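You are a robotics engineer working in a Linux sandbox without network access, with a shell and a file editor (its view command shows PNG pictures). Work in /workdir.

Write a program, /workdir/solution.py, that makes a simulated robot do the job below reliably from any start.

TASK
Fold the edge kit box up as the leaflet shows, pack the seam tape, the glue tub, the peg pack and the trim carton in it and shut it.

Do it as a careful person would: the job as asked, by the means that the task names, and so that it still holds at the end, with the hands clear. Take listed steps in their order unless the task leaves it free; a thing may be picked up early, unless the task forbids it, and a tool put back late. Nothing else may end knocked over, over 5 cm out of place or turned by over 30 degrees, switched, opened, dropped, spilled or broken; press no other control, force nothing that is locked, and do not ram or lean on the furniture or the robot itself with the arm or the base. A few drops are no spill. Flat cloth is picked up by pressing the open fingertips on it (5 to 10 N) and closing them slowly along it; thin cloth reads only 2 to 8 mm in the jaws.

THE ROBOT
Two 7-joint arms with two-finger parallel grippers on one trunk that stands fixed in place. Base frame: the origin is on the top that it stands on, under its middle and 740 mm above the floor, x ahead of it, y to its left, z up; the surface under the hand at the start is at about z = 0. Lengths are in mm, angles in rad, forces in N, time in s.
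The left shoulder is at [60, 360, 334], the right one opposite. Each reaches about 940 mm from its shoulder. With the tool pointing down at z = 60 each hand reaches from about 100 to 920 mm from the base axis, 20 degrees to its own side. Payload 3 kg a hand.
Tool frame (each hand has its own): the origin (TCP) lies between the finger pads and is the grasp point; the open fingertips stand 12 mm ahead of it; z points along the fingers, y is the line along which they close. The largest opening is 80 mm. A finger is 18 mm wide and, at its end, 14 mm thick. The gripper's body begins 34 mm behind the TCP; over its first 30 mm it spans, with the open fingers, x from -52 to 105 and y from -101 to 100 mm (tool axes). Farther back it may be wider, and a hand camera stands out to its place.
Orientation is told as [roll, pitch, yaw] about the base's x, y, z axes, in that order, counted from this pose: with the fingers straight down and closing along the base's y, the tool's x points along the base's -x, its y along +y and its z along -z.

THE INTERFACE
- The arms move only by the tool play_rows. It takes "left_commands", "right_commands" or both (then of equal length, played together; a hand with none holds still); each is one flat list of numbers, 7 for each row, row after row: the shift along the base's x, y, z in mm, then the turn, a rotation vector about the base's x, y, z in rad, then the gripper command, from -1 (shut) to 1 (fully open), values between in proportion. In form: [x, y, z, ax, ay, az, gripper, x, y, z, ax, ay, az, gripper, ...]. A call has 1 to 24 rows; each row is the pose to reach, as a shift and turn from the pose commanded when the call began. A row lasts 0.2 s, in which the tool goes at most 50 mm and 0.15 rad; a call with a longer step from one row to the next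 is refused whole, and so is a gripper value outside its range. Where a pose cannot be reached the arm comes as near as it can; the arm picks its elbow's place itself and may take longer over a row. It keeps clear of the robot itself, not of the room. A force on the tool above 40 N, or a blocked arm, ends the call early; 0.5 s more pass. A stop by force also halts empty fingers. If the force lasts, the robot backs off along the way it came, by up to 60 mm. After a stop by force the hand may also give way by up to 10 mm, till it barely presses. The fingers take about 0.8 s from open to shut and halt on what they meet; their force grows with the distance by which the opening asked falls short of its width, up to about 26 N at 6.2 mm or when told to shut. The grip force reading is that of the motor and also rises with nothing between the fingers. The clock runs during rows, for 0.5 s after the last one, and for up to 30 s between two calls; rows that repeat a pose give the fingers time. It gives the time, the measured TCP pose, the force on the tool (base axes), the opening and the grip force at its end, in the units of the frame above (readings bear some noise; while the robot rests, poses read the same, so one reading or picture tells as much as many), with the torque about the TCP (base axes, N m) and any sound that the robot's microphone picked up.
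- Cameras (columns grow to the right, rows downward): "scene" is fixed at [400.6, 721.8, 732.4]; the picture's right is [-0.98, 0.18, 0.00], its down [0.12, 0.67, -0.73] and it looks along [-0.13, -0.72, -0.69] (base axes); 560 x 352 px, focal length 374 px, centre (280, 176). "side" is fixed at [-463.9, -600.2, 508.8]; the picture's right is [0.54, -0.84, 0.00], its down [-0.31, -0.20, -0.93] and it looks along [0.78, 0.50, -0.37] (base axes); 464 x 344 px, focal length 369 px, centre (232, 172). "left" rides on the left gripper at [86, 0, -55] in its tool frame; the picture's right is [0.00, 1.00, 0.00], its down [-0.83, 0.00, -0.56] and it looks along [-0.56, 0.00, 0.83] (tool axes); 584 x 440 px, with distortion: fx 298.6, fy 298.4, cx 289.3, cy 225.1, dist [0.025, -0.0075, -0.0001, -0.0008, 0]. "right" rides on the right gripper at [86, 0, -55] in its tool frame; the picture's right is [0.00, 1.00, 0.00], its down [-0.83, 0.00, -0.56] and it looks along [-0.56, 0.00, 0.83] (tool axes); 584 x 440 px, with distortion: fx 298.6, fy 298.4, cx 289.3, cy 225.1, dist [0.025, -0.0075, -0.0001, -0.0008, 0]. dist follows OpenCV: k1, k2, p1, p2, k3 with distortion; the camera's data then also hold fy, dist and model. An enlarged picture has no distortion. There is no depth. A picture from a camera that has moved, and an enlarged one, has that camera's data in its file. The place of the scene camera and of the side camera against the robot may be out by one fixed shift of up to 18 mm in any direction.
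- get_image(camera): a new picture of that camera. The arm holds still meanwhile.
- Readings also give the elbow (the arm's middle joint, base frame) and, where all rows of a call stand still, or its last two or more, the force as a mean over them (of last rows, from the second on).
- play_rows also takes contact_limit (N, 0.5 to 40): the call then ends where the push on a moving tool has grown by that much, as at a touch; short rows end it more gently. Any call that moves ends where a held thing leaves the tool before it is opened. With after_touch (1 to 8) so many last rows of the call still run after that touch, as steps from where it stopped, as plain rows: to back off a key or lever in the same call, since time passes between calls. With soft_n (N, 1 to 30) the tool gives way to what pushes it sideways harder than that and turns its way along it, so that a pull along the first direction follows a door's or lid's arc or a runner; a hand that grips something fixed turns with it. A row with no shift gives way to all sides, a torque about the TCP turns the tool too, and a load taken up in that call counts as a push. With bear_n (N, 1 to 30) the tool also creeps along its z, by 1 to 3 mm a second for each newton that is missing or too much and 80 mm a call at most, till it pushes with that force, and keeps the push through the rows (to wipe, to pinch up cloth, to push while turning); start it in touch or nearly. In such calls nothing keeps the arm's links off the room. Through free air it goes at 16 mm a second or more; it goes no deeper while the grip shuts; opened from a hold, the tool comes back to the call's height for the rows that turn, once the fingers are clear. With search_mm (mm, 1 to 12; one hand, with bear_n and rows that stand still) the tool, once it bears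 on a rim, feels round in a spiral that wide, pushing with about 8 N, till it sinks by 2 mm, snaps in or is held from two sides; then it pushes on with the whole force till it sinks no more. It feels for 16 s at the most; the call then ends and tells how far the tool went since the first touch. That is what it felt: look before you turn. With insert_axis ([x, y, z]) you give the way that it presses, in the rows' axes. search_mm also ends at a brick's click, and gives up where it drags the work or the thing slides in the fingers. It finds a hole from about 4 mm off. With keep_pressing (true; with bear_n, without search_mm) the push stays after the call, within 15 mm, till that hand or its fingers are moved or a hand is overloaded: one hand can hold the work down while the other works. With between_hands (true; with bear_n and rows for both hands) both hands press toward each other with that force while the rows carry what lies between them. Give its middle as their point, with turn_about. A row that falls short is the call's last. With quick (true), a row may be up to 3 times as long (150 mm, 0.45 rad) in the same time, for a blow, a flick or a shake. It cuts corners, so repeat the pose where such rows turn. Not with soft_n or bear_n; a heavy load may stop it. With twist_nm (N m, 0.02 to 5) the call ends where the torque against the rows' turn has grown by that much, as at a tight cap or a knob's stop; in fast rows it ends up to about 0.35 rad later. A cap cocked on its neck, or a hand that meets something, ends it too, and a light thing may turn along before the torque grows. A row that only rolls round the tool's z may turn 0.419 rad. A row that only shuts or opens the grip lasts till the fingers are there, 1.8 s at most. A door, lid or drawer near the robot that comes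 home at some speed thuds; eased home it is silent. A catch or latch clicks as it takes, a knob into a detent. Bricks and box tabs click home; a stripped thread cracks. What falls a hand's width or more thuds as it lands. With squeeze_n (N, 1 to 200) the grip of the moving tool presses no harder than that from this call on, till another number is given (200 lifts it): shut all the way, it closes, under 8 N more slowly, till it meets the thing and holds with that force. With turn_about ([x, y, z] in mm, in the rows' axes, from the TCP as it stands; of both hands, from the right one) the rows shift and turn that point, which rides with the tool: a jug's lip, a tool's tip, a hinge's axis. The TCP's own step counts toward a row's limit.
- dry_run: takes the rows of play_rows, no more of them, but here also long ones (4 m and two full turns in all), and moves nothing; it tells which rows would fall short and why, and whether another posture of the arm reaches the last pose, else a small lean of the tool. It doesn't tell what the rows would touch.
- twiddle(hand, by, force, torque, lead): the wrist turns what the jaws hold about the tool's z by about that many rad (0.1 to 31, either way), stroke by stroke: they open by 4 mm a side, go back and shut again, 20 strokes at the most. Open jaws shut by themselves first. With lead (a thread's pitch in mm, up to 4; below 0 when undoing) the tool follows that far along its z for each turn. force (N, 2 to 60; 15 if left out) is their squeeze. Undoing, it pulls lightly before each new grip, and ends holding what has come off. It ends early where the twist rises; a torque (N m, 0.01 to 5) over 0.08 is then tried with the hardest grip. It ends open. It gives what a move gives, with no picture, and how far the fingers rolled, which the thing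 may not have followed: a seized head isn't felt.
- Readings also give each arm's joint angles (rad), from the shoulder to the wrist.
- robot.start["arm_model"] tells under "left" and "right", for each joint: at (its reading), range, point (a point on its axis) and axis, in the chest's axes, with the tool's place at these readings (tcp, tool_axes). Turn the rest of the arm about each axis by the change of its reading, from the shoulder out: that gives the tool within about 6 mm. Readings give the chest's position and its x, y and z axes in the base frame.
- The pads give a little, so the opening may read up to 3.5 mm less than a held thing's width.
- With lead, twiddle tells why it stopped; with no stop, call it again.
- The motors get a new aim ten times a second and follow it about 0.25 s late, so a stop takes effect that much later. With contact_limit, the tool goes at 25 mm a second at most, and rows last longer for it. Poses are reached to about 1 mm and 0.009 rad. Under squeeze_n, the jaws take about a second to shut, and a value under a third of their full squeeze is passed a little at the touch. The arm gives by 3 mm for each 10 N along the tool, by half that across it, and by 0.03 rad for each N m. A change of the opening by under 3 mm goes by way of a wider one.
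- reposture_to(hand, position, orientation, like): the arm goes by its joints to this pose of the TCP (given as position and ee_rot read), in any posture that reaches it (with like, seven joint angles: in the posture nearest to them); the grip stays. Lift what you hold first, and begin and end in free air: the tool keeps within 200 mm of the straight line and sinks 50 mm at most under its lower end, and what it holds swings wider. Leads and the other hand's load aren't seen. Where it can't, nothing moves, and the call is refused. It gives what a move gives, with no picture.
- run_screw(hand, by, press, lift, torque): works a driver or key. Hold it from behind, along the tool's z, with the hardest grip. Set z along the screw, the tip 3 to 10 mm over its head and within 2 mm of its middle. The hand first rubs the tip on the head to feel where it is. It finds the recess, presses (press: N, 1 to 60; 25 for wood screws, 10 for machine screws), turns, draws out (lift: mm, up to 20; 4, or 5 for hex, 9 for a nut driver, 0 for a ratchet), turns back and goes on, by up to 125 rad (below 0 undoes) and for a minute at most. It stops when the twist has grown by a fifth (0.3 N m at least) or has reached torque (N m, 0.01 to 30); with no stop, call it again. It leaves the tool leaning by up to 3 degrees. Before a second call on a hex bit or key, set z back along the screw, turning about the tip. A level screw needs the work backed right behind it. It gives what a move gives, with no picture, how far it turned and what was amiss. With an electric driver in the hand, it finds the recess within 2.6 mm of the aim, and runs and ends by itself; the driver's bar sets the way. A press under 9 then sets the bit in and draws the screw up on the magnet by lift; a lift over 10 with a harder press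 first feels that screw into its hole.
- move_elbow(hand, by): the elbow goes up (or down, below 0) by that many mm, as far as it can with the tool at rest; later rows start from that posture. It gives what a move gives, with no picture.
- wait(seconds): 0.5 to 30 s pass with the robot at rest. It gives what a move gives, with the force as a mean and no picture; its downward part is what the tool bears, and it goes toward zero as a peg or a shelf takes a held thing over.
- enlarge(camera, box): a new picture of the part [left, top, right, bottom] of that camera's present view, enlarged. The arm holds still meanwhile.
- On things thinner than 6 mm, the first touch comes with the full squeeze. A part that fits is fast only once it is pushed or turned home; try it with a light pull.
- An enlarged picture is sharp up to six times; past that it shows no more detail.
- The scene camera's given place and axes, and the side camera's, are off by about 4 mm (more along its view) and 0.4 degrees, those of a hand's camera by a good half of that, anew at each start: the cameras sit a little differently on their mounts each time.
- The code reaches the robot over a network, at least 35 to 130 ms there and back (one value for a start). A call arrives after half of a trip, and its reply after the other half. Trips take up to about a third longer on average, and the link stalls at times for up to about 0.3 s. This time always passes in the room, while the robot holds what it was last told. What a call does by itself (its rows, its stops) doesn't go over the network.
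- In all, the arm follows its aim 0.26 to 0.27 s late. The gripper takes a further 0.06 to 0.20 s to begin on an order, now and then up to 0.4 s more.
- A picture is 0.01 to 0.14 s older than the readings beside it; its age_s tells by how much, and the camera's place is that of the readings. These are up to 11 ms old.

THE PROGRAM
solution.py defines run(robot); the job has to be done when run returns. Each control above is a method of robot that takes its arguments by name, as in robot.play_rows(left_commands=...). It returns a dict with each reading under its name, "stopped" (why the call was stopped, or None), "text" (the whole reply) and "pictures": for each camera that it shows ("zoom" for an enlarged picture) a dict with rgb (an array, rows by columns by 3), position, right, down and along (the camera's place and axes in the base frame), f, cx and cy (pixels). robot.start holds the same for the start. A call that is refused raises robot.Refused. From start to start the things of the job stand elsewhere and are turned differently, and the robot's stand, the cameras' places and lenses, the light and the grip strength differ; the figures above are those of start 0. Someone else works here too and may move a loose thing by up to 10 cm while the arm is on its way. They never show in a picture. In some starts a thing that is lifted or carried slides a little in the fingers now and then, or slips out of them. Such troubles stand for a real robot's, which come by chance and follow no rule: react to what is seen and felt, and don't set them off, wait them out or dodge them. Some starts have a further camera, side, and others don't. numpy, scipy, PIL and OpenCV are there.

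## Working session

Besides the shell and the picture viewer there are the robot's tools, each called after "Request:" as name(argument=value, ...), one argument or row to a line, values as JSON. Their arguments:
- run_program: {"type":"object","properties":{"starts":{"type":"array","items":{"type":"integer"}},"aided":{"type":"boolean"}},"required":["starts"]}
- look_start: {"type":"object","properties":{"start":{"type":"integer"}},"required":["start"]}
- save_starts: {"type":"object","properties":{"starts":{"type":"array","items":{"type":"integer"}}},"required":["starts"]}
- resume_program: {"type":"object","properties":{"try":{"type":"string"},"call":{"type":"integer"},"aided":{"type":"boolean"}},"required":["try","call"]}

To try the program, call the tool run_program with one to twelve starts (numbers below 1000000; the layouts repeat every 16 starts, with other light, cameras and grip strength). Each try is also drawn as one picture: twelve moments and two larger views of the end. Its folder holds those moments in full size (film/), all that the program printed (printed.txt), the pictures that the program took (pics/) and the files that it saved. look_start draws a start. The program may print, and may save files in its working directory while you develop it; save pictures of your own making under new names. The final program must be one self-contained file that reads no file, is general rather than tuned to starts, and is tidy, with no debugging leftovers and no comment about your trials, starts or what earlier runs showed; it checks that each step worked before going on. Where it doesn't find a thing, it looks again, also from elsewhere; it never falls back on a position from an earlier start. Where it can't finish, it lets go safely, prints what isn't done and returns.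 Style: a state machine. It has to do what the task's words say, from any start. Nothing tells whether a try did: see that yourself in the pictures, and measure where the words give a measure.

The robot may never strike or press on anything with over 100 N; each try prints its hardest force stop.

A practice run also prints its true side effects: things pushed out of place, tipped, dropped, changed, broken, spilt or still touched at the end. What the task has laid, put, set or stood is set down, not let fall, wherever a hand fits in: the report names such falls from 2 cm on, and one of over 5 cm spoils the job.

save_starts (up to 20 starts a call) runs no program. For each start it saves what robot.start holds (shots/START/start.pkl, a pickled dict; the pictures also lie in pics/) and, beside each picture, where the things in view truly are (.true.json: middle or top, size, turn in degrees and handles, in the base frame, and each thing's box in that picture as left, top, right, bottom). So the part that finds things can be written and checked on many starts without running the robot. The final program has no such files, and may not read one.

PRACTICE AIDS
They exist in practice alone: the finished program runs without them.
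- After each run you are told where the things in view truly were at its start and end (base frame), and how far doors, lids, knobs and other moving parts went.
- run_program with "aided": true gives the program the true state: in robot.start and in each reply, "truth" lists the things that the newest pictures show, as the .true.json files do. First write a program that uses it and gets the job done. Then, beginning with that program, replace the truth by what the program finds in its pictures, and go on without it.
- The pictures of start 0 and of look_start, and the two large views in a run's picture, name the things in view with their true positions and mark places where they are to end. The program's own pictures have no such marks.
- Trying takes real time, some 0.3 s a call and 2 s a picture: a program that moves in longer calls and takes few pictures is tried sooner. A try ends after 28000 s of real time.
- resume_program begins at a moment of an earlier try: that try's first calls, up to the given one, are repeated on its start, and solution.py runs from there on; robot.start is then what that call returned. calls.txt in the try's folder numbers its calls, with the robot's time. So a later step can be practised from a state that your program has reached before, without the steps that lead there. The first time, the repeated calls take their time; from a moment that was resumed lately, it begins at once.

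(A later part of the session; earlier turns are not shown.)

```bash
cd /workdir && cat src/50_folding*
```

```text
# ---------------------------------------------------------------- folding

# The places of the box at which both hands reach what a step needs.
SIDE_AT = {'left': Frame(292, -25, 3), 'right': Frame(264, -48, 0)}
HALFWAY_AT = Frame(278, -150, 12)
EAR_AT = Frame(267, -52, 12)
FRONT_AT = Frame(273, -18, 27)
BACK_AT = Frame(278, -195, -6)
WING_AT = Frame(325, -100, 33)
PACK_AT = Frame(316, -60, -10)

SPRING_BACK = 0.58   # a crease comes to rest at this share of the angle that it was held at
LID_PUSH = 3.5       # the packed box slides this far while its lid is pushed over
SLOTS = (0, -75.2, 0)


class Rake:
    """Two open fingers side by side that lift a flat panel by its edge and fold it.

    In its frame the hinge runs along y and x points to the panel's edge. Finger 1 leads, on the side `lead`.
    """

    def __init__(self, frame, length, opening, lead, yaw=180):
        self.frame, self.length, self.opening, self.lead = frame, length, opening, lead
        self.upright = turn_z(yaw) @ TOOL_DOWN
        self.half = opening / 2 + FINGER_THICK

    def corner(self, finger):
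        return self.upright.T @ (-FINGER_HALF, finger * self.lead * self.half, -TIP)

    def pose(self, finger, p, yaw=0.0, roll=0.0, lean=0.0):
        R = turn_z(yaw * self.lead) @ turn((1, 0, 0), roll * self.lead) @ turn((0, 1, 0), lean) @ self.upright
        return self.frame.put(p, self.frame.Q @ R, self.opening, self.corner(finger))

    def where(self, finger, pose):
        return self.frame.local(pose.p + pose.R @ self.corner(finger))

    def against(self, angle, offset, most_lean):
        """The pose that holds the panel at that angle; the hinge lies `offset` farther out than was seen."""
        lean = np.interp(angle, (60, 138), (0, most_lean))
        overlap = np.interp(angle, (45, 85), (5, 10))
        edge = self.length * heading(angle) + CARD / 2 * heading(angle - 90)
        x, z = edge - overlap * heading(max(angle, 90 + lean) if angle > 90 + lean else 90 - lean)
        return self.pose(0, (x + offset, 0, z + CARD / 2), lean=lean)


def slot_grip(box, height, opening=None):
    return box.put(np.add(SLOTS, (0, 0, height)), box.tool(90, 35, 90), opening, FAR_EDGE)


def astride_front(box, y, z, opening, lean=0.0):
    """The right hand astride the front wall, with the tip of its inner pad at that y and z."""
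    return box.put((46, y, z), box.tool(180, lean, -60), opening, (0, -opening / 2, TIP))


def lid_point(wall, lid, along, flap=0.0, out=0.0):
    """y and z of a point on the outside of the lid, or of the flap if it lies `out` from the flap's hinge."""
    last = wall + lid + (flap if out else 0)
    return ((81.5, CARD / 2) + 49 * heading(wall) + along * heading(wall + lid) + out * heading(last)
            + CARD / 2 * heading(last - 90))


def from_behind(box, x, place, lean, opening):
    """The left hand behind the lid with its fingers side by side and their front edge at that y and z."""
    return box.put((x, *place), box.tool(-90, lean, 90), opening, FAR_EDGE)


class Folder:
    """The steps that fold and shut the box."""

    def __init__(self, arms, bench):
        self.arms, self.bench = arms, bench

    # -- holding and carrying

    def hold_down(self, hand, x, y, R):
        box = self.bench.box
        self.arms.move(hand, box.put((x, y, 30), R, 0), box.put((x, y, 15), R))
        if not self.arms.move(hand, box.put((x, y, -5), R), contact_limit=3, step=2):
            raise Trouble('the holding hand finds nothing to press on')
        self.arms.bear(hand, 25, 4, keep_pressing=True)

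    def side_grip(self, box, hand, side, lean, height=24.0, opening=0.0):
        y = -45 if hand == 'right' else 25
        return box.put((86.5 * SIDE[side], y, height), box.tool(90 * SIDE[hand], lean, -90 * SIDE[hand]), opening)

    def check_pinch(self, hand, what):
        if not 0.8 < self.arms.width(hand) < 5:
            raise Trouble(f'the {what} is not between the fingers')

    def hold_side(self, hand, side, lean):
        box, slant = self.bench.box, 25 * cos(self.bench.angle(side + ' side'))
        grip = self.side_grip(box, hand, side, lean)
        astride = moved(grip, box.Q[:, 0] * SIDE[side] * slant, 36)
        self.arms.travel(**{hand: raised(astride, 60)})
        self.arms.move(hand, astride, step=15)
        self.arms.move(hand, *[grip] * 5, squeeze_n=FULL_SQUEEZE)
        self.check_pinch(hand, side + ' side')

    def carry(self, hand, side, lean, goal):
        self.arms.move(hand, self.side_grip(goal, hand, side, lean, 24.5), step=11, spin=2.3, carrying=True)
        self.check_pinch(hand, side + ' side')
        self.bench.box = goal

    def let_go(self, hand):
        self.arms.stay(hand, 3, 32)

    def carry_blank(self, hand, goal):
        """Carry the flat blank with a fingertip's edge in each of its two slots."""
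        arms, box = self.arms, self.bench.box
        arms.travel(**{hand: slot_grip(box, 110, 80), OTHER[hand]: ASIDE[OTHER[hand]]})
        self.bench.glance()
        box = self.bench.box
        arms.settle(hand, slot_grip(box, 8), step=25)
        arms.move(hand, slot_grip(box, -3), contact_limit=3, step=1)
        arms.bear(hand, 4, 3)
        arms.stay(hand, 4, 0, squeeze_n=15)
        if not 52 < arms.width(hand) < 62:
            raise Trouble('the fingers missed the slots')
        slots = box.point(SLOTS) * (0, 2 / 3, 0) + goal.point(SLOTS) * (1, 1 / 3, 0)
        straightened = Frame(*slots[:2], goal.yaw).child(0, -SLOTS[1])
        arms.move(hand, slot_grip(box, 3), step=2)
        arms.move(hand, slot_grip(straightened, 3), slot_grip(goal, 3), step=10, spin=2.3, carrying=True)
        arms.move(hand, slot_grip(goal, 1), step=2)
        arms.stay(hand, 3, 80)
        self.bench.box = goal
        self.bench.look()

    def bring(self, goal):
        """See to it that the box stands at the goal."""
        def is_within(distance, angle):
            return np.linalg.norm(bench.box.o - goal.o) < distance and abs(bench.box.yaw - goal.yaw) < angle

        bench = self.bench
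        if is_within(9, 2.5):
            return bench.box
        if bench.angle('left side') < 60:
            if shoulder_room('right', slot_grip(bench.box, 110)) < -15:
                self.carry_blank('left', HALFWAY_AT)
            self.carry_blank('right', goal)
        else:
            if bench.angle('back wall') < 10:
                hand, side, leans = 'left', 'left', (15, 15)
                self.arms.travel(right=ASIDE['right'])
            elif bench.clearance(self.side_grip(bench.box, 'right', 'right', 18)) > 1:
                hand, side, leans = 'right', 'right', (18, 18)
            else:
                hand, side, leans = 'right', 'left', (20, 2)
            self.hold_side(hand, side, leans[0])
            self.carry(hand, side, leans[1], goal)
            self.let_go(hand)
            bench.look()
        if not is_within(15, 4):
            raise Trouble('the box did not come along')
        return bench.box

    # -- creasing a flat panel

    def lift_edge(self, hand, rake, lifts):
        """Bear against the panel's cut edge and take it up by friction, one finger after the other.

        `lifts` lists the angle, force and pace of each stage. Gives how much farther out the edge lay than was seen.
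        """
        arms, out, length, y = self.arms, rake.frame.Q[:, 0], rake.length, rake.lead * rake.half
        yaw, roll = math.degrees(2.7 / rake.half), math.degrees(2.3 / rake.half) - 0.5
        inward = (-out).tolist()
        arms.move(hand, rake.pose(1, (length + 6, y, 30), yaw), rake.pose(1, (length + 6, y, 7), yaw))
        arms.settle(hand, rake.pose(1, (length + 4, y, 1), yaw, -0.5), step=1.5)
        if not arms.shift(hand, -11 * out, step=0.8, contact_limit=2.5):
            raise Trouble('the finger finds no edge')
        arms.stay(hand, 5, bear_n=8, insert_axis=inward)
        spot = rake.where(1, arms.pose(hand)) + (0, 0, 4.5)
        arms.move(hand, rake.pose(1, spot, yaw, roll), rake.pose(1, spot, 0, roll),
                  step=1, spin=48 / rake.half, bear_n=8, insert_axis=inward)
        spot = rake.where(-1, arms.pose(hand))
        arms.move(hand, rake.pose(-1, spot, -yaw, roll), step=1, spin=54 / rake.half, bear_n=8, insert_axis=inward)
        angle = math.degrees(4.5 / length)
        for goal, force, pace in lifts:
            arc = [length * (heading(a) - heading(angle)) for a in np.linspace(angle, goal, 5)[1:]]
            arms.move(hand, *[moved(arms.aim[hand], x * out - z * DOWN) for x, z in arc],
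                      step=pace, bear_n=force, insert_axis=inward)
            angle = goal
            if force > 6.5 and arms.force(hand) @ out < 1.2:
                raise Trouble('the edge slipped off the finger')
        return rake.where(-1, arms.pose(hand))[0] - length * cos(angle - 2) - CARD / 2 * sin(angle)

    def crease(self, name, hand, rake, holder, top, lean, lifts=((14, 13, 1.2), (35, 13, 1.8))):
        """Fold a panel over to the angle `top` and let it spring back, while the other hand holds the box down."""
        arms, bench = self.arms, self.bench
        x, y, R = holder
        arms.travel(**{OTHER[hand]: bench.box.put((x, y, 85), R, 0), hand: rake.pose(0, (rake.length + 10, 0, 70))})
        self.hold_down(OTHER[hand], x, y, R)
        bench.hoped = {name: SPRING_BACK * top}
        if bench.angle(name) < 10:
            start, offset = 45, self.lift_edge(hand, rake, lifts)
        else:
            start, offset = bench.angle(name), 0.0
            arms.move(hand, rake.against(start, 12, lean), step=10)
        arms.move(hand, *[rake.against(a, offset, lean) for a in np.linspace(start, top, 20)], step=5)
        arms.wait(5.5)
        arms.move(hand, *[rake.against(a, offset, lean) for a in np.linspace(top, 0.44 * top, 6)], step=8)
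        bench.look()

    def fold_side(self, side):
        box, s = self.bring(SIDE_AT[side]), SIDE[side]
        rake = Rake(box.child(86.5 * s, -12, 90 - 90 * s), 49, 54, -s, yaw=0)
        holder = (-45 * s, 35, box.tool(0, 10, 120) if s > 0 else box.tool(-180, 15, 50))
        self.crease(side + ' side', 'right', rake, holder, 140, 22, ((14, 11, 1.3), (35, 12, 2)))
        self.bench.expect(side + ' side', 68, 100)

    def fold_flap(self):
        """Left well short of square, the flap will spring against the front wall and keep the lid down."""
        box = self.bring(BACK_AT)
        self.crease('flap', 'left', Rake(box.child(0, 283.4, 90), 40, 80, 1), (3, 165, box.tool(93, 14, -118)), 95, 20)
        self.bench.expect('flap', 40, 75)
        self.bench.settled.add('flap')

    def fold_wing(self, side):
        box, s = self.bring(BACK_AT if side == 'left' else WING_AT), SIDE[side]
        rake = Rake(box.child(81.5 * s, 220, 90 - 90 * s), 40, 44, s)
        holder = (-45 * s, 164, box.tool(45, 10, -125) if s > 0 else box.tool(160, 7, 180))
        self.crease(side + ' wing', 'left', rake, holder, 156, 20 if s > 0 else 14)
        self.bench.expect(side + ' wing', 82, 102)
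        self.bench.settled.add(side + ' wing')

    # -- the ears

    def turn_ear(self, hand, side, top):
        """Sweep the ear at that hand's end of the side wall round to the angle `top` and let it spring back."""
        arms, box, sx, sy = self.arms, self.bench.box, SIDE[side], -SIDE[hand]

        def pose(angle, gap=0.0):
            along, normal = np.array([-sx * sin(angle), sy * cos(angle)]), np.array([sx * cos(angle), sy * sin(angle)])
            radius = np.interp(angle, (0, 60, 90), (40, 44, 48)) if angle <= 90 else np.interp(angle, (90, 130), (35.7, 40))
            x, y = (86.5 * sx, 78.5 * sy) + radius * along + (CARD / 2 + gap) * normal
            R = box.tool(-90 * sy, np.interp(angle, (0, 100), (0, 20)), 90 * sy)
            R = turn((0, 1, 0), np.interp(angle, (0, 70), (8, 0)) * (sx < 0)) @ R
            return box.put((x, y, 30), R, 45, (-FINGER_HALF, sx * sy * (22.5 + FINGER_THICK * (angle > 90)), TIP))

        arms.travel(**{hand: raised(pose(0, 17), 55)})
        arms.move(hand, pose(0, 17), step=20)
        self.bench.hoped[f'{side} {"back" if sy > 0 else "front"} ear'] = SPRING_BACK * top
        arms.move(hand, *[pose(a) for a in np.linspace(0, top, 30)], step=6)
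        arms.wait(4)
        arms.move(hand, *[pose(a) for a in np.linspace(top, 0.44 * top, 8)], step=10)
        arms.rise(100, [hand])

    def fold_front_ear(self, side):
        self.hold_side('left', side, 15)
        self.carry('left', side, 15, EAR_AT if side == 'right' else FRONT_AT)
        self.bench.glance()
        self.turn_ear('right', side, 140)
        self.let_go('left')
        self.bench.look()
        self.bench.expect(side + ' front ear', 60, 100)

    def fold_back_ears(self):
        self.hold_side('right', 'right', 15)
        self.carry('right', 'right', 15, BACK_AT)
        self.bench.glance()
        for side in HANDS:
            self.turn_ear('left', side, 156)
        self.let_go('right')
        self.bench.look()
        for side in HANDS:
            self.bench.expect(side + ' back ear', 60, 100)

    # -- the front wall

    def roll_front(self, box):
        """Raise the front wall over the ears with one finger and roll the inner wall over into the box."""
        def raising(angle):
            turned = np.interp(angle, (45, 90), (0, 1))
            clearance = FINGER_HALF * cos(90 * turned) + FINGER_THICK / 2 * sin(90 * turned)
            y = -81.5 - offset - 104.5 * cos(angle) - CARD / 2 * sin(angle) - clearance
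            z = CARD / 2 + 104.5 * sin(angle) - np.interp(angle, (30, 55), (5, 13))
            return box.put((46, y, z), box.tool(90 + 90 * turned, 10 * turned, -45), 80, (0, -40 - FINGER_THICK / 2, TIP))

        def rolling(angle):
            """Sliding out along the inner wall, the finger bends the wall top's crease rather than the next one."""
            crease = (-81.5 - offset, 50.5) + 7 * heading(90 - 0.75 * angle)
            y, z = crease + np.interp(angle, (35, 88), (19, 32)) * heading(90 - angle) + CARD / 2 * heading(180 - angle)
            return box.put((46, y, z), box.tool(180, 10, -45), 80, (0, -40 - FINGER_THICK, TIP))

        arms, rake, holder = self.arms, Rake(box.child(0, -81.5, -90), 105.5, 80, -1), box.tool(-180, 15, 90)
        arms.travel(left=box.put((-35, 52, 95), holder, 0), right=rake.pose(0, (113, 0, 70)))
        self.hold_down('left', -35, 52, holder)
        offset = self.lift_edge('right', rake, ((8, 7, 1.5), (19, 6, 2.2), (30, 4.5, 2.5)))
        arms.move('right', *[raising(a) for a in range(35, 91, 5)], step=7)
        arms.move('right', *[rolling(a) for a in np.linspace(35, 88, 7)], step=4)
        arms.move('right', *[astride_front(box, -53 + 2 * u, 54 - 6 * u, 80 - 30 * u, 10) for u in np.linspace(0, 1, 7)[1:]],
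                  step=1.5)
        arms.move('right', astride_front(box, -50, 38, 46, 6), step=2.5)
        arms.move('right', astride_front(box, -54, 24, 36), step=2.5)
        arms.sync('left')
        arms.move('left', *[moved(arms.aim['left'], box.Q @ by) for by in ((0, 3, 20), (-15, 35, 45))], step=15)
        arms.move('right', astride_front(box, -59, 22, 27), astride_front(box, -59, 9.5, 27), step=2.5)

    def lock_front(self, box):
        """Pinch the inner wall against the outer one and press its tabs home into the slots."""
        arms = self.arms
        arms.shut('right')
        for _ in range(10):
            if arms.width('right') > 9.8:
                arms.wait(1.5)
        if not 6 < arms.width('right') < 11:
            raise Trouble('the inner wall does not close up to the front wall')
        for squeeze in (12, 8, 6, 6, 6):
            arms.bear('right', 29, 12, squeeze_n=squeeze)
            if arms.tip('right')[2] < 7.2:
                break
        y = box.local(arms.tip('right'))[1] + 2
        arms.stay('right', 4, 28)
        arms.rise(80, ['right'])
        arms.shut('right')
        arms.move('right', *[box.put((30, y, z), box.tool(180)) for z in (68, 60)], step=10)
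        arms.move('right', box.put((30, y, 45), box.tool(180)), contact_limit=3, step=2)
        for force in (10, 20, 28):
            arms.bear('right', force, 6)
        if not 50 < arms.tip('right')[2] < 53:
            raise Trouble('the tabs are not in their slots')
        arms.move('right', *[box.put((30, y - back, z), box.tool(180)) for back, z in ((0, 65), (60, 85))], step=20)
        arms.home(['right'])

    def fold_front(self):
        box = self.bring(FRONT_AT)
        self.bench.hoped = dict(TRAY)
        if self.bench.angle('front wall') < 15:
            self.roll_front(box)
        else:
            self.bench.expect('front wall', 80, 100)
            self.arms.travel(left=ASIDE['left'], right=astride_front(box, -58, 75, 40))
            self.arms.move('right', astride_front(box, -58, 22, 40), astride_front(box, -59, 9.5, 27), step=4)
        self.lock_front(box)
        self.bench.folds.update(TRAY)
        self.bench.settled |= set(TRAY)
        self.bench.look()

    # -- the back wall and the lid

    def lift_lid(self):
        """Take the lid up off the table by its right wing, so that a finger gets behind it."""
        def grip(wall, lid, tilt, opening=0.0, off=0.0):
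            y, z = lid_point(wall, lid, 120) + (33.5 + off) * heading(wall + lid + 90)
            return box.put((81.5, y, z), box.tool(-90, tilt, -90), opening, (0, 0, 0))

        arms, box = self.arms, self.bring(WING_AT)
        self.hold_side('right', 'left', 23)
        arms.travel(left=grip(0, 0, 9, 32, 55))
        arms.move('left', grip(0, 0, 9, 32), step=20)
        arms.stay('left', 5, 0, squeeze_n=14)
        self.check_pinch('left', 'wing')
        self.bench.hoped = {'back wall': 23.0, 'lid': 0.0}
        arms.move('left', *[grip(*stage) for stage in ((1, 6, 11), (4, 14, 14), (14, 20, 19))], step=6)
        arms.move('left', *[grip(*stage) for stage in ((28, 20, 22), (42, 20, 26), (54, 20, 30))], step=8)
        arms.wait(3)
        arms.move('left', *[grip(*stage) for stage in ((44, 16, 25), (32, 12, 18), (24, 8, 14))], step=8)
        self.let_go('left')
        arms.move('left', grip(24, 8, 14, 32, 60), step=20)
        self.let_go('right')
        self.bench.look()
        self.bench.expect('back wall', 12, 60)

    def raise_lid(self):
        """Push the lid from behind till the back wall stands upright. Gives the way by which the left hand came."""
        def at_rim(wall, lid):
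            return from_behind(box, np.interp(wall + lid, (30, 66), (-38, -10)),
                               lid_point(wall, lid, 153) - 16 * heading(70), 20, 60)

        def on_back(wall, lid, along, lean):
            return from_behind(box, -10, lid_point(wall, lid, along), lean, 60)

        box, wall, lid = self.bench.box, self.bench.angle('back wall'), self.bench.angle('lid')
        self.hold_side('right', 'right', 27)
        way = [at_rim(*stage) for stage in ((wall, lid), (31, 7), (40, 15), (48, 18)) if wall + lid <= sum(stage) < 70]
        way += [on_back(*stage) for stage in ((60, 20, 136, 22), (70, 22, 128, 22), (85, 22, 115, 22), (90, 25, 105, 24))
                if sum(stage[:2]) > wall + lid - 15]
        way.insert(0, moved(way[0], 25 * box.Q[:, 1]))
        self.arms.travel(left=moved(way[0], box.Q @ (0, 10, 90)))
        self.arms.move('left', way[0], step=25)
        self.arms.move('left', *way[1:], step=11)
        return way

    def raise_back_wall(self):
        self.bring(PACK_AT)
        way = self.raise_lid()
        self.bench.hoped = {'back wall': 40.0, 'lid': 10.0}
        self.arms.wait(3)
        self.arms.move('left', *way[-2::-1], step=14)
        self.arms.rise(220, ['left'])
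        self.let_go('right')
        self.bench.look()
        self.bench.expect('back wall', 25, 95)

    def shut_lid(self):
        """Swing the lid over, steer its flap in behind the front wall and press the lid down."""
        def at_front(place):
            return box.put((35, *place), box.tool(90, 33, -68), 0, FAR_EDGE)

        def on_flap(lid, flap):
            return at_front(lid_point(90, lid, 153, flap, 24))

        def on_lid(lid):
            return from_behind(box, -15, lid_point(90, lid, 94), 24, 50)

        def at_back(*place):
            return from_behind(box, -10, place, 22, 40)

        def on_top(y, z):
            return box.put((-15, y, z), box.tool(-90, 28, 90), 40)

        arms, bench, box = self.arms, self.bench, self.bring(PACK_AT)
        self.raise_lid()
        arms.move('left', on_lid(37), step=8)
        self.let_go('right')
        arms.move('right', box.put((86.5, -70, 72), box.tool(90, 28, -90)), at_front((-125, 110)), step=20)
        arms.move('left', on_lid(48), on_lid(58), on_lid(66), step=7)
        box, flap = box.child(0, -LID_PUSH), bench.angle('flap')
        arms.move('right', moved(on_flap(67, flap + 4), box.Q @ (0, -8, 14)), step=20)
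        arms.move('right', on_flap(67, flap + 4), step=4)
        arms.move('left', moved(arms.aim['left'], box.Q @ (0, 10, 20)), at_back(95, 90), at_back(92, 36), step=20)
        arms.move('left', at_back(83.5, 36), step=4)
        bench.hoped = {'back wall': 88.0, 'lid': 92.0, 'flap': 87.0}
        stages = ((69, 68), (70, 80), (70, 92), (70, 105), (74, 104), (77, 101))
        arms.move('right', *[on_flap(*stage) for stage in stages], step=2.5)
        arms.bear('right', 10, 4, keep_pressing=True)
        arms.move('left', at_back(100, 36), at_back(100, 100), on_top(18, 96), step=20)
        arms.move('left', on_top(12, 72), on_top(9, 56), step=3)
        arms.sync('right')
        arms.move('right', *[moved(arms.aim['right'], box.Q @ by) for by in ((0, -3, 6), (0, -50, 40))], step=6)
        arms.wait(3)
        arms.shift('left', -15 * DOWN, step=2)
        bench.look()
        if bench.angle('back wall') + bench.angle('lid') < 174:
            raise Trouble('the lid does not stay shut')
```

```bash
cd /workdir && cat src/10_geometry* src/40_bench* src/70_job*
```

```text
"""Fold the edge kit box, pack four things in it and shut it.

Lengths are in mm and angles in degrees. The box frame has its origin on the table under the middle of the
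box's floor, with y toward the lid and z up.
"""
import math
import re
from collections import namedtuple
from contextlib import suppress
from functools import partial

import cv2
import numpy as np
from scipy.spatial.transform import Rotation


class Trouble(Exception):
    """A step did not work."""


class OutOfReach(Trouble):
    """An arm did not get to a pose."""


# ---------------------------------------------------------------- geometry

HANDS = ('left', 'right')
SIDE = {'left': -1, 'right': 1}
OTHER = {'left': 'right', 'right': 'left'}
TOOL_DOWN = np.diag([-1.0, 1.0, -1.0])
DOWN = np.array([0.0, 0.0, -1.0])
TIP = 12.0            # the fingertips stand this far ahead of the TCP
FINGER_HALF = 8.5     # half the width of a fingertip
FINGER_THICK = 12.3
KNUCKLE = 26.0        # how thick a finger is at its root
FAR_EDGE = (-FINGER_HALF, 0.0, TIP)   # the fingertips' edge that faces away from the camera
CAMERA = np.array([86.0, 0.0, -55.0])
CAMERA_TILT = 34.0
HAND_POINTS = np.array([(x, y, z) for x in (-20, 20) for y in range(-102, 103, 34) for z in (-34, -100)]
                       + [(x, y, z) for x in (-31, 31) for y in (-55, 0, 55) for z in (-44, -100)]
                       + [(x, y, z) for x in (-52, 75, 105) for y in (-18, 18) for z in (-43, -80)]
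                       + [(x, y, z) for x in (-38, 38) for y in (-38, 38) for z in (-120, -170, -220)], float)
HAND_BALLS = np.array([(0, y, -67, 34) for y in range(-72, 73, 24)] + [(x, 0, -62, 22) for x in (-32, 55, 86)]
                      + [(0, 0, z, 46) for z in range(-215, -120, 30)] + [(0, y, -8, 18) for y in (-45, 0, 45)], float)

Pose = namedtuple('Pose', 'p R opening', defaults=[None])


def cos(angle):
    return math.cos(math.radians(angle))


def sin(angle):
    return math.sin(math.radians(angle))


def heading(angle):
    return np.array([cos(angle), sin(angle)])


def wrap(angle, middle=0.0, period=360.0):
    return (angle - middle + period / 2) % period - period / 2 + middle


def turn(axis, angle):
    return cv2.Rodrigues(np.asarray(axis, float) * math.radians(angle))[0]


def turn_z(angle):
    return turn((0, 0, 1), angle)


def rotvec(R):
    return Rotation.from_matrix(R).as_rotvec()


def yaw_of(R):
    return math.degrees(math.atan2(-R[1, 0], -R[0, 0]))


def moved(pose, shift, opening=None):
    return Pose(pose.p + shift, pose.R, pose.opening if opening is None else opening)


def raised(pose, height, opening=None):
    return moved(pose, -height * DOWN, opening)


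def backed_off(pose, distance):
    return moved(pose, -distance * pose.R[:, 2])


class Frame:
    """A place and a heading on the table."""

    def __init__(self, x=0.0, y=0.0, yaw=0.0):
        self.o, self.yaw, self.Q = np.array([x, y, 0.0]), yaw, turn_z(yaw)

    def point(self, p):
        return np.asarray(p, float) @ self.Q.T + self.o

    def local(self, p):
        return (np.asarray(p, float) - self.o) @ self.Q

    def child(self, x, y, yaw=0.0):
        return Frame(*self.point((x, y, 0))[:2], self.yaw + yaw)

    def tool(self, yaw, lean=0.0, toward=0.0):
        """Fingers down, turned by yaw, with the wrist leaning toward the given heading."""
        return self.Q @ turn((-sin(toward), cos(toward), 0), lean) @ turn_z(yaw) @ TOOL_DOWN

    def put(self, p, R, opening=None, at=(0.0, 0.0, TIP)):
        """The pose that brings the tool's point `at` to p."""
        return Pose(self.point(p) - R @ np.asarray(at, float), R, opening)


BASE = Frame()


def rectangle(x0, x1, y0, y1):
    return [(x0, y0), (x1, y0), (x1, y1), (x0, y1)]


def circle(radius):
    return [radius * heading(angle) for angle in range(0, 360, 10)]


def box_panels():
    """name: (parent, a point of the hinge, the outward direction, the outline in the flat blank)"""
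    wing = [(81.5, 136.5), (96, 142.5), (107, 153.5), (116.5, 169), (122.9, 183), (122.9, 260.5), (81.5, 277)]
    panels = {
        'floor': (None, None, None, rectangle(-86.5, 86.5, -81.5, 81.5)),
        'front wall': ('floor', (0, -81.5), (0, -1), rectangle(-86.5, 86.5, -130.5, -81.5)),
        'wall top': ('front wall', (0, -130.5), (0, -1), rectangle(-84, 84, -137.4, -130.5)),
        'inner wall': ('wall top', (0, -137.4), (0, -1), [(-81, -184.3), (81, -184.3), (83.7, -137.4), (-83.7, -137.4)]),
        'back wall': ('floor', (0, 81.5), (0, 1), rectangle(-86.5, 86.5, 81.5, 130.5)),
        'lid': ('back wall', (0, 130.5), (0, 1), rectangle(-81.5, 81.5, 130.5, 283.4)),
        'flap': ('lid', (0, 283.4), (0, 1), [(-77, 283.4), (77, 283.4), (65.3, 323.8), (-65.3, 323.8)]),
    }
    for side, s in (('left', -1), ('right', 1)):
        panels[side + ' tab'] = ('inner wall', (0, -184.3), (0, -1), rectangle(30 * s, 63 * s, -187.2, -184.3))
        panels[side + ' side'] = ('floor', (86.5 * s, 0), (s, 0), rectangle(86.5 * s, 135.5 * s, -78.5, 78.5))
        panels[side + ' wing'] = ('lid', (81.5 * s, 0), (s, 0), [(s * x, y) for x, y in wing])
        for end, t, tip in (('front', -1, 138), ('back', 1, 134.5)):
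            ear = [(89.5, 78.5), (133.6, 78.5), (133.6, tip - 20), (123.6, tip), (89.5, tip)]
            panels[f'{side} {end} ear'] = (side + ' side', (0, 78.5 * t), (0, t), [(s * x, t * y) for x, y in ear])
    return panels


PANELS = box_panels()
CARD = 3.0


def panel_frames(folds):
    """Each panel's turn and shift in the box frame, for the given fold angles."""
    frames = {}
    for name, (parent, hinge, out, _) in PANELS.items():
        if parent is None:
            frames[name] = (np.eye(3), np.zeros(3))
        else:
            pivot, Q = np.array([*hinge, CARD / 2]), turn((out[1], -out[0], 0), folds.get(name, 0.0))
            R, t = frames[parent]
            frames[name] = (R @ Q, t + R @ (pivot - Q @ pivot))
    return frames


def plates(box, folds):
    """The corners of every panel, on both its faces, in the base frame."""
    return [box.point(np.array([(x, y, z) for z in (0, CARD) for x, y in PANELS[name][3]]) @ R.T + t)
            for name, (R, t) in panel_frames(folds).items()]


def rim_samples(spacing=7.0):
    """Points along every panel's rim: the panel's number, the point and the rim's direction."""
    rows = []
    for k, (_, _, _, outline) in enumerate(PANELS.values()):
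        corners = np.array(outline, float)
        for a, b in zip(corners, np.roll(corners, -1, axis=0)):
            length = np.linalg.norm(b - a)
            n = int(length / spacing)
            rows += [(k, *(a + (b - a) * (i + 1) / (n + 1)), z, *(b - a) / length, 0)
                     for i in range(n) for z in (0, CARD)]
    rows = np.array(rows)
    return rows[:, 0].astype(int), rows[:, 1:4], rows[:, 4:]


RIM_PANEL, RIM_POINT, RIM_WAY = rim_samples()


def rims(box, folds):
    """The rim samples and their directions in the base frame."""
    R, t = (np.array(part)[RIM_PANEL] for part in zip(*panel_frames(folds).values()))
    return box.point(np.einsum('nij,nj->ni', R, RIM_POINT) + t), np.einsum('nij,nj->ni', R, RIM_WAY) @ box.Q.T


class Item(namedtuple('Item', 'name length width height hole colour berth slide')):
    """A thing to pack. It is set down at its berth in the box frame and then slid along x."""

    @property
    def round(self):
        return self.length == self.width

    def outline(self):
        if self.round:
            return circle(self.width / 2)
        return rectangle(-self.length / 2, self.length / 2, -self.width / 2, self.width / 2)


ITEMS = (Item('seam tape', 54, 54, 19, 32, (3, 14, 0.25), (15, 44), 32),
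         Item('glue tub', 50, 50, 23, 0, (315, 30, 0.15), (-24, 46), 0),
         Item('peg pack', 80, 40, 22, 0, (174, 14, 0.2), (3, -24), -53),
         Item('trim carton', 70, 45, 20, 0, (43, 10, 0.56), (18, -25), 0))
LEAFLET = rectangle(-96, 96, -210, 210)


def footprint(item, place):
    return place.point([(x, y, 0) for x, y in item.outline()])


# ---------------------------------------------------------------- what the cameras have shown

TRAY = {name: 90.0 for name in ('left side', 'right side', 'left front ear', 'right front ear',
                                'front wall', 'wall top', 'inner wall')}

# The robot's mast and the feet of its arms, as upright cylinders: x, y, radius and height.
ROBOT_FEET = ([(0, 0, 55, 80), (30, 0, 42, 122), (-75, 0, 42, 122), (-15, 0, 30, 200), (-45, 0, 32, 300), (-70, 0, 32, 400)]
              + [(x, y, *size) for y in (-360, 360) for x, *size in ((60, 78, 100), (60, 66, 400), (-15, 92, 100))])


def camera_over(x, y, z):
    """The pose in which the hand's camera looks straight down from that place."""
    return BASE.put((x, y, z), BASE.tool(0, CAMERA_TILT, 0), 80, CAMERA)


class Bench:
    """Looks at the table and keeps what is known of the box, the items and their surroundings."""

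    def __init__(self, arms):
        self.arms = arms
        self.seats = {hand: np.zeros(6) for hand in HANDS}
        self.box, self.folds = None, {}
        self.hoped = {}         # the fold angles that the present step should leave
        self.settled = set()    # the folds that are done and no longer measured
        self.places, self.bare, self.leaflet, self.wall = {}, None, None, None
        self.tours = 0

    def view(self, hand):
        return View(self.arms.call('get_image', camera=hand)['pictures'][hand], self.seats[hand])

    def views(self):
        return [self.view(hand) for hand in HANDS]

    def tour(self):
        """Pictures of the whole table, taken from other places each time."""
        dx, dy = ((0, 0), (30, -110), (-20, -50))[self.tours % 3]
        self.tours += 1
        self.arms.rise(320)
        stations = ((BASE.put((400, 150 + dy, 318), TOOL_DOWN, 80), BASE.put((400, -280 + dy, 318), TOOL_DOWN, 80)),
                    (camera_over(260 + dx, 20 + dy, 450), camera_over(260 + dx, -330 + 2 * dy, 450)),
                    (camera_over(260 + dx, 310, 420), camera_over(260 + dx, -30, 420)))
        views = []
        for left, right in stations:
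            self.arms.travel(left=left, right=right)
            views += self.views()
        self.arms.home()
        return views + self.views()

    def survey(self):
        """Find the flat blank, by which the cameras are set right, and all that stands round it."""
        views = self.tour()
        fit = fit_box(views, *align_box(views, search_box(views, {}), {})[1:], seats=list(self.seats.values()))
        if fit.matched < 500 or fit.share < 0.8:
            raise Trouble('the flat box is not found')
        self.box, self.bare = fit.box, bare_table(views, fit.box, {})
        self.leaflet = search_leaflet(self.bare)
        self.wall = TABLE.places()[self.bare.sum(1) > 40, 0, 0].max()
        self.find_items(views, ITEMS)
        spots = TABLE.draw(*(footprint(item, place) for item, place in self.places.items()))
        self.bare |= TABLE.grow(spots, 25)

    def find_items(self, views, items):
        for item in items:
            score, place = search_item(views, item)
            if score > 0.6:
                self.places[item] = place
            elif not self.is_boxed(item):
                raise Trouble(f'the {item.name} is not found')

    def is_boxed(self, item):
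        return self.angle('front wall') > 80 and np.abs(self.box.local(self.places[item].o)).max() < 80

    def find_box(self, views):
        """Find the box again, with its folds as they were or as the last step should have left them."""
        before = {**dict.fromkeys(self.hoped, 0.0), **self.folds}
        guesses = [{**before, **self.hoped}] + [before] * bool(self.hoped)
        free = [name for name in before if name not in self.settled and not name.endswith('ear')]
        for start in (lambda folds: self.box, lambda folds: search_box(views, folds)):
            _, box, folds = max((align_box(views, start(folds), folds, free) for folds in guesses), key=lambda a: a[0])
            fit = fit_box(views, box, folds, free)
            if fit.matched > 40 and fit.share > 0.7:
                self.box, self.folds, self.hoped = fit.box, fit.folds, {}
                return True
        return False

    def look(self):
        """Take the hands out of the way and see where and how the box stands."""
        self.arms.home()
        if not (self.find_box(self.views()) or self.find_box(self.tour())):
            raise Trouble('the box is not found')

    def glance(self):
        """See where the box stands without moving the hands."""
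        if not self.find_box(self.views()):
            raise Trouble('the box is not where it was')

    def angle(self, name):
        return self.folds.get(name, 0.0)

    def expect(self, name, low, high):
        if not low <= self.angle(name) <= high:
            raise Trouble(f'the {name} stands at {self.angle(name):.0f} degrees')

    def clearance(self, pose):
        """How far a hand in that pose keeps off the leaflet, the wall behind the table and the robot's feet."""
        points = pose.p + HAND_POINTS @ pose.R.T
        x, y, z = self.leaflet.local(points).T
        gaps = [np.maximum(np.abs(y) - 210, np.abs(x) - 96 * (1 - z / 265)) - 2, self.wall - points[:, 0] - 5]
        gaps += [np.maximum(np.linalg.norm(points[:, :2] - centre, axis=1) - radius, points[:, 2] - height)
                 for *centre, radius, height in ROBOT_FEET]
        return np.min(gaps)


# ---------------------------------------------------------------- the state machine

TRIES = 6


class Job:
    """Runs the states in turn. A state acts, checks what it did and raises Trouble if that is not right."""

    def __init__(self, robot):
        self.arms = Arms(robot)
        self.bench = Bench(self.arms)
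        self.folder, self.packer = folder, packer = Folder(self.arms, self.bench), Packer(self.arms, self.bench)
        self.states = {
            'find everything': self.bench.survey,
            'clear the table': packer.clear_table,
            'fold up the left side': partial(folder.fold_side, 'left'),
            'fold up the right side': partial(folder.fold_side, 'right'),
            'turn in the right front ear': partial(folder.fold_front_ear, 'right'),
            'turn in the left front ear': partial(folder.fold_front_ear, 'left'),
            'roll and lock the front wall': folder.fold_front,
            'turn in the back ears': folder.fold_back_ears,
            'crease the flap': folder.fold_flap,
            'crease the left wing': partial(folder.fold_wing, 'left'),
            'crease the right wing': partial(folder.fold_wing, 'right'),
            'lift the lid': folder.lift_lid,
            'raise the back wall': folder.raise_back_wall,
            **{'pack the ' + item.name: partial(self.pack, item) for item in ITEMS},
            'shut the lid': folder.shut_lid,
        }
        self.state = next(iter(self.states))

    def pack(self, item):
        self.folder.bring(PACK_AT)
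        self.packer.pack(item)

    def let_go(self):
        """Set down what is held, open the fingers and draw the hands back."""
        arms = self.arms
        with suppress(OutOfReach):
            self.packer.put_aside()
        for hand in HANDS:
            arms.sync(hand)
            if arms.aim[hand].opening == 0 and arms.width(hand) > 0.8:
                with suppress(OutOfReach):
                    arms.stay(hand, 3, min(80, arms.width(hand) + 20))
        for hand in HANDS:
            if arms.tip(hand)[2] < 170:
                clear = raised(arms.aim[hand], 12)
                with suppress(OutOfReach):
                    arms.roam({hand: [clear, kept_off(hand, backed_off(clear, 30), 0)]}, 8)
        arms.home()

    def recover(self):
        self.let_go()
        if self.state == 'find everything':
            return
        if self.state.startswith(('clear', 'pack')):
            self.bench.find_items(self.bench.tour(), [item for item in ITEMS if item not in self.packer.packed])
        self.bench.look()

    def remaining(self):
        names = list(self.states)
        return names[names.index(self.state):]

    def run(self):
        failures = 0
        while self.state:
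            try:
                if failures:
                    self.recover()
                self.states[self.state]()
            except Trouble as trouble:
                failures += 1
                print(f'Could not {self.state}: {trouble}.')
                if failures == TRIES:
                    return self.give_up()
            else:
                self.state, failures = next(iter(self.remaining()[1:]), None), 0
        print('The box is folded, packed and shut.')

    def give_up(self):
        try:
            self.let_go()
        except Trouble as trouble:
            print(f'Could not draw the hands back: {trouble}.')
        print('Not done: ' + ', '.join(self.remaining()) + '.')


def run(robot):
    Job(robot).run()
```

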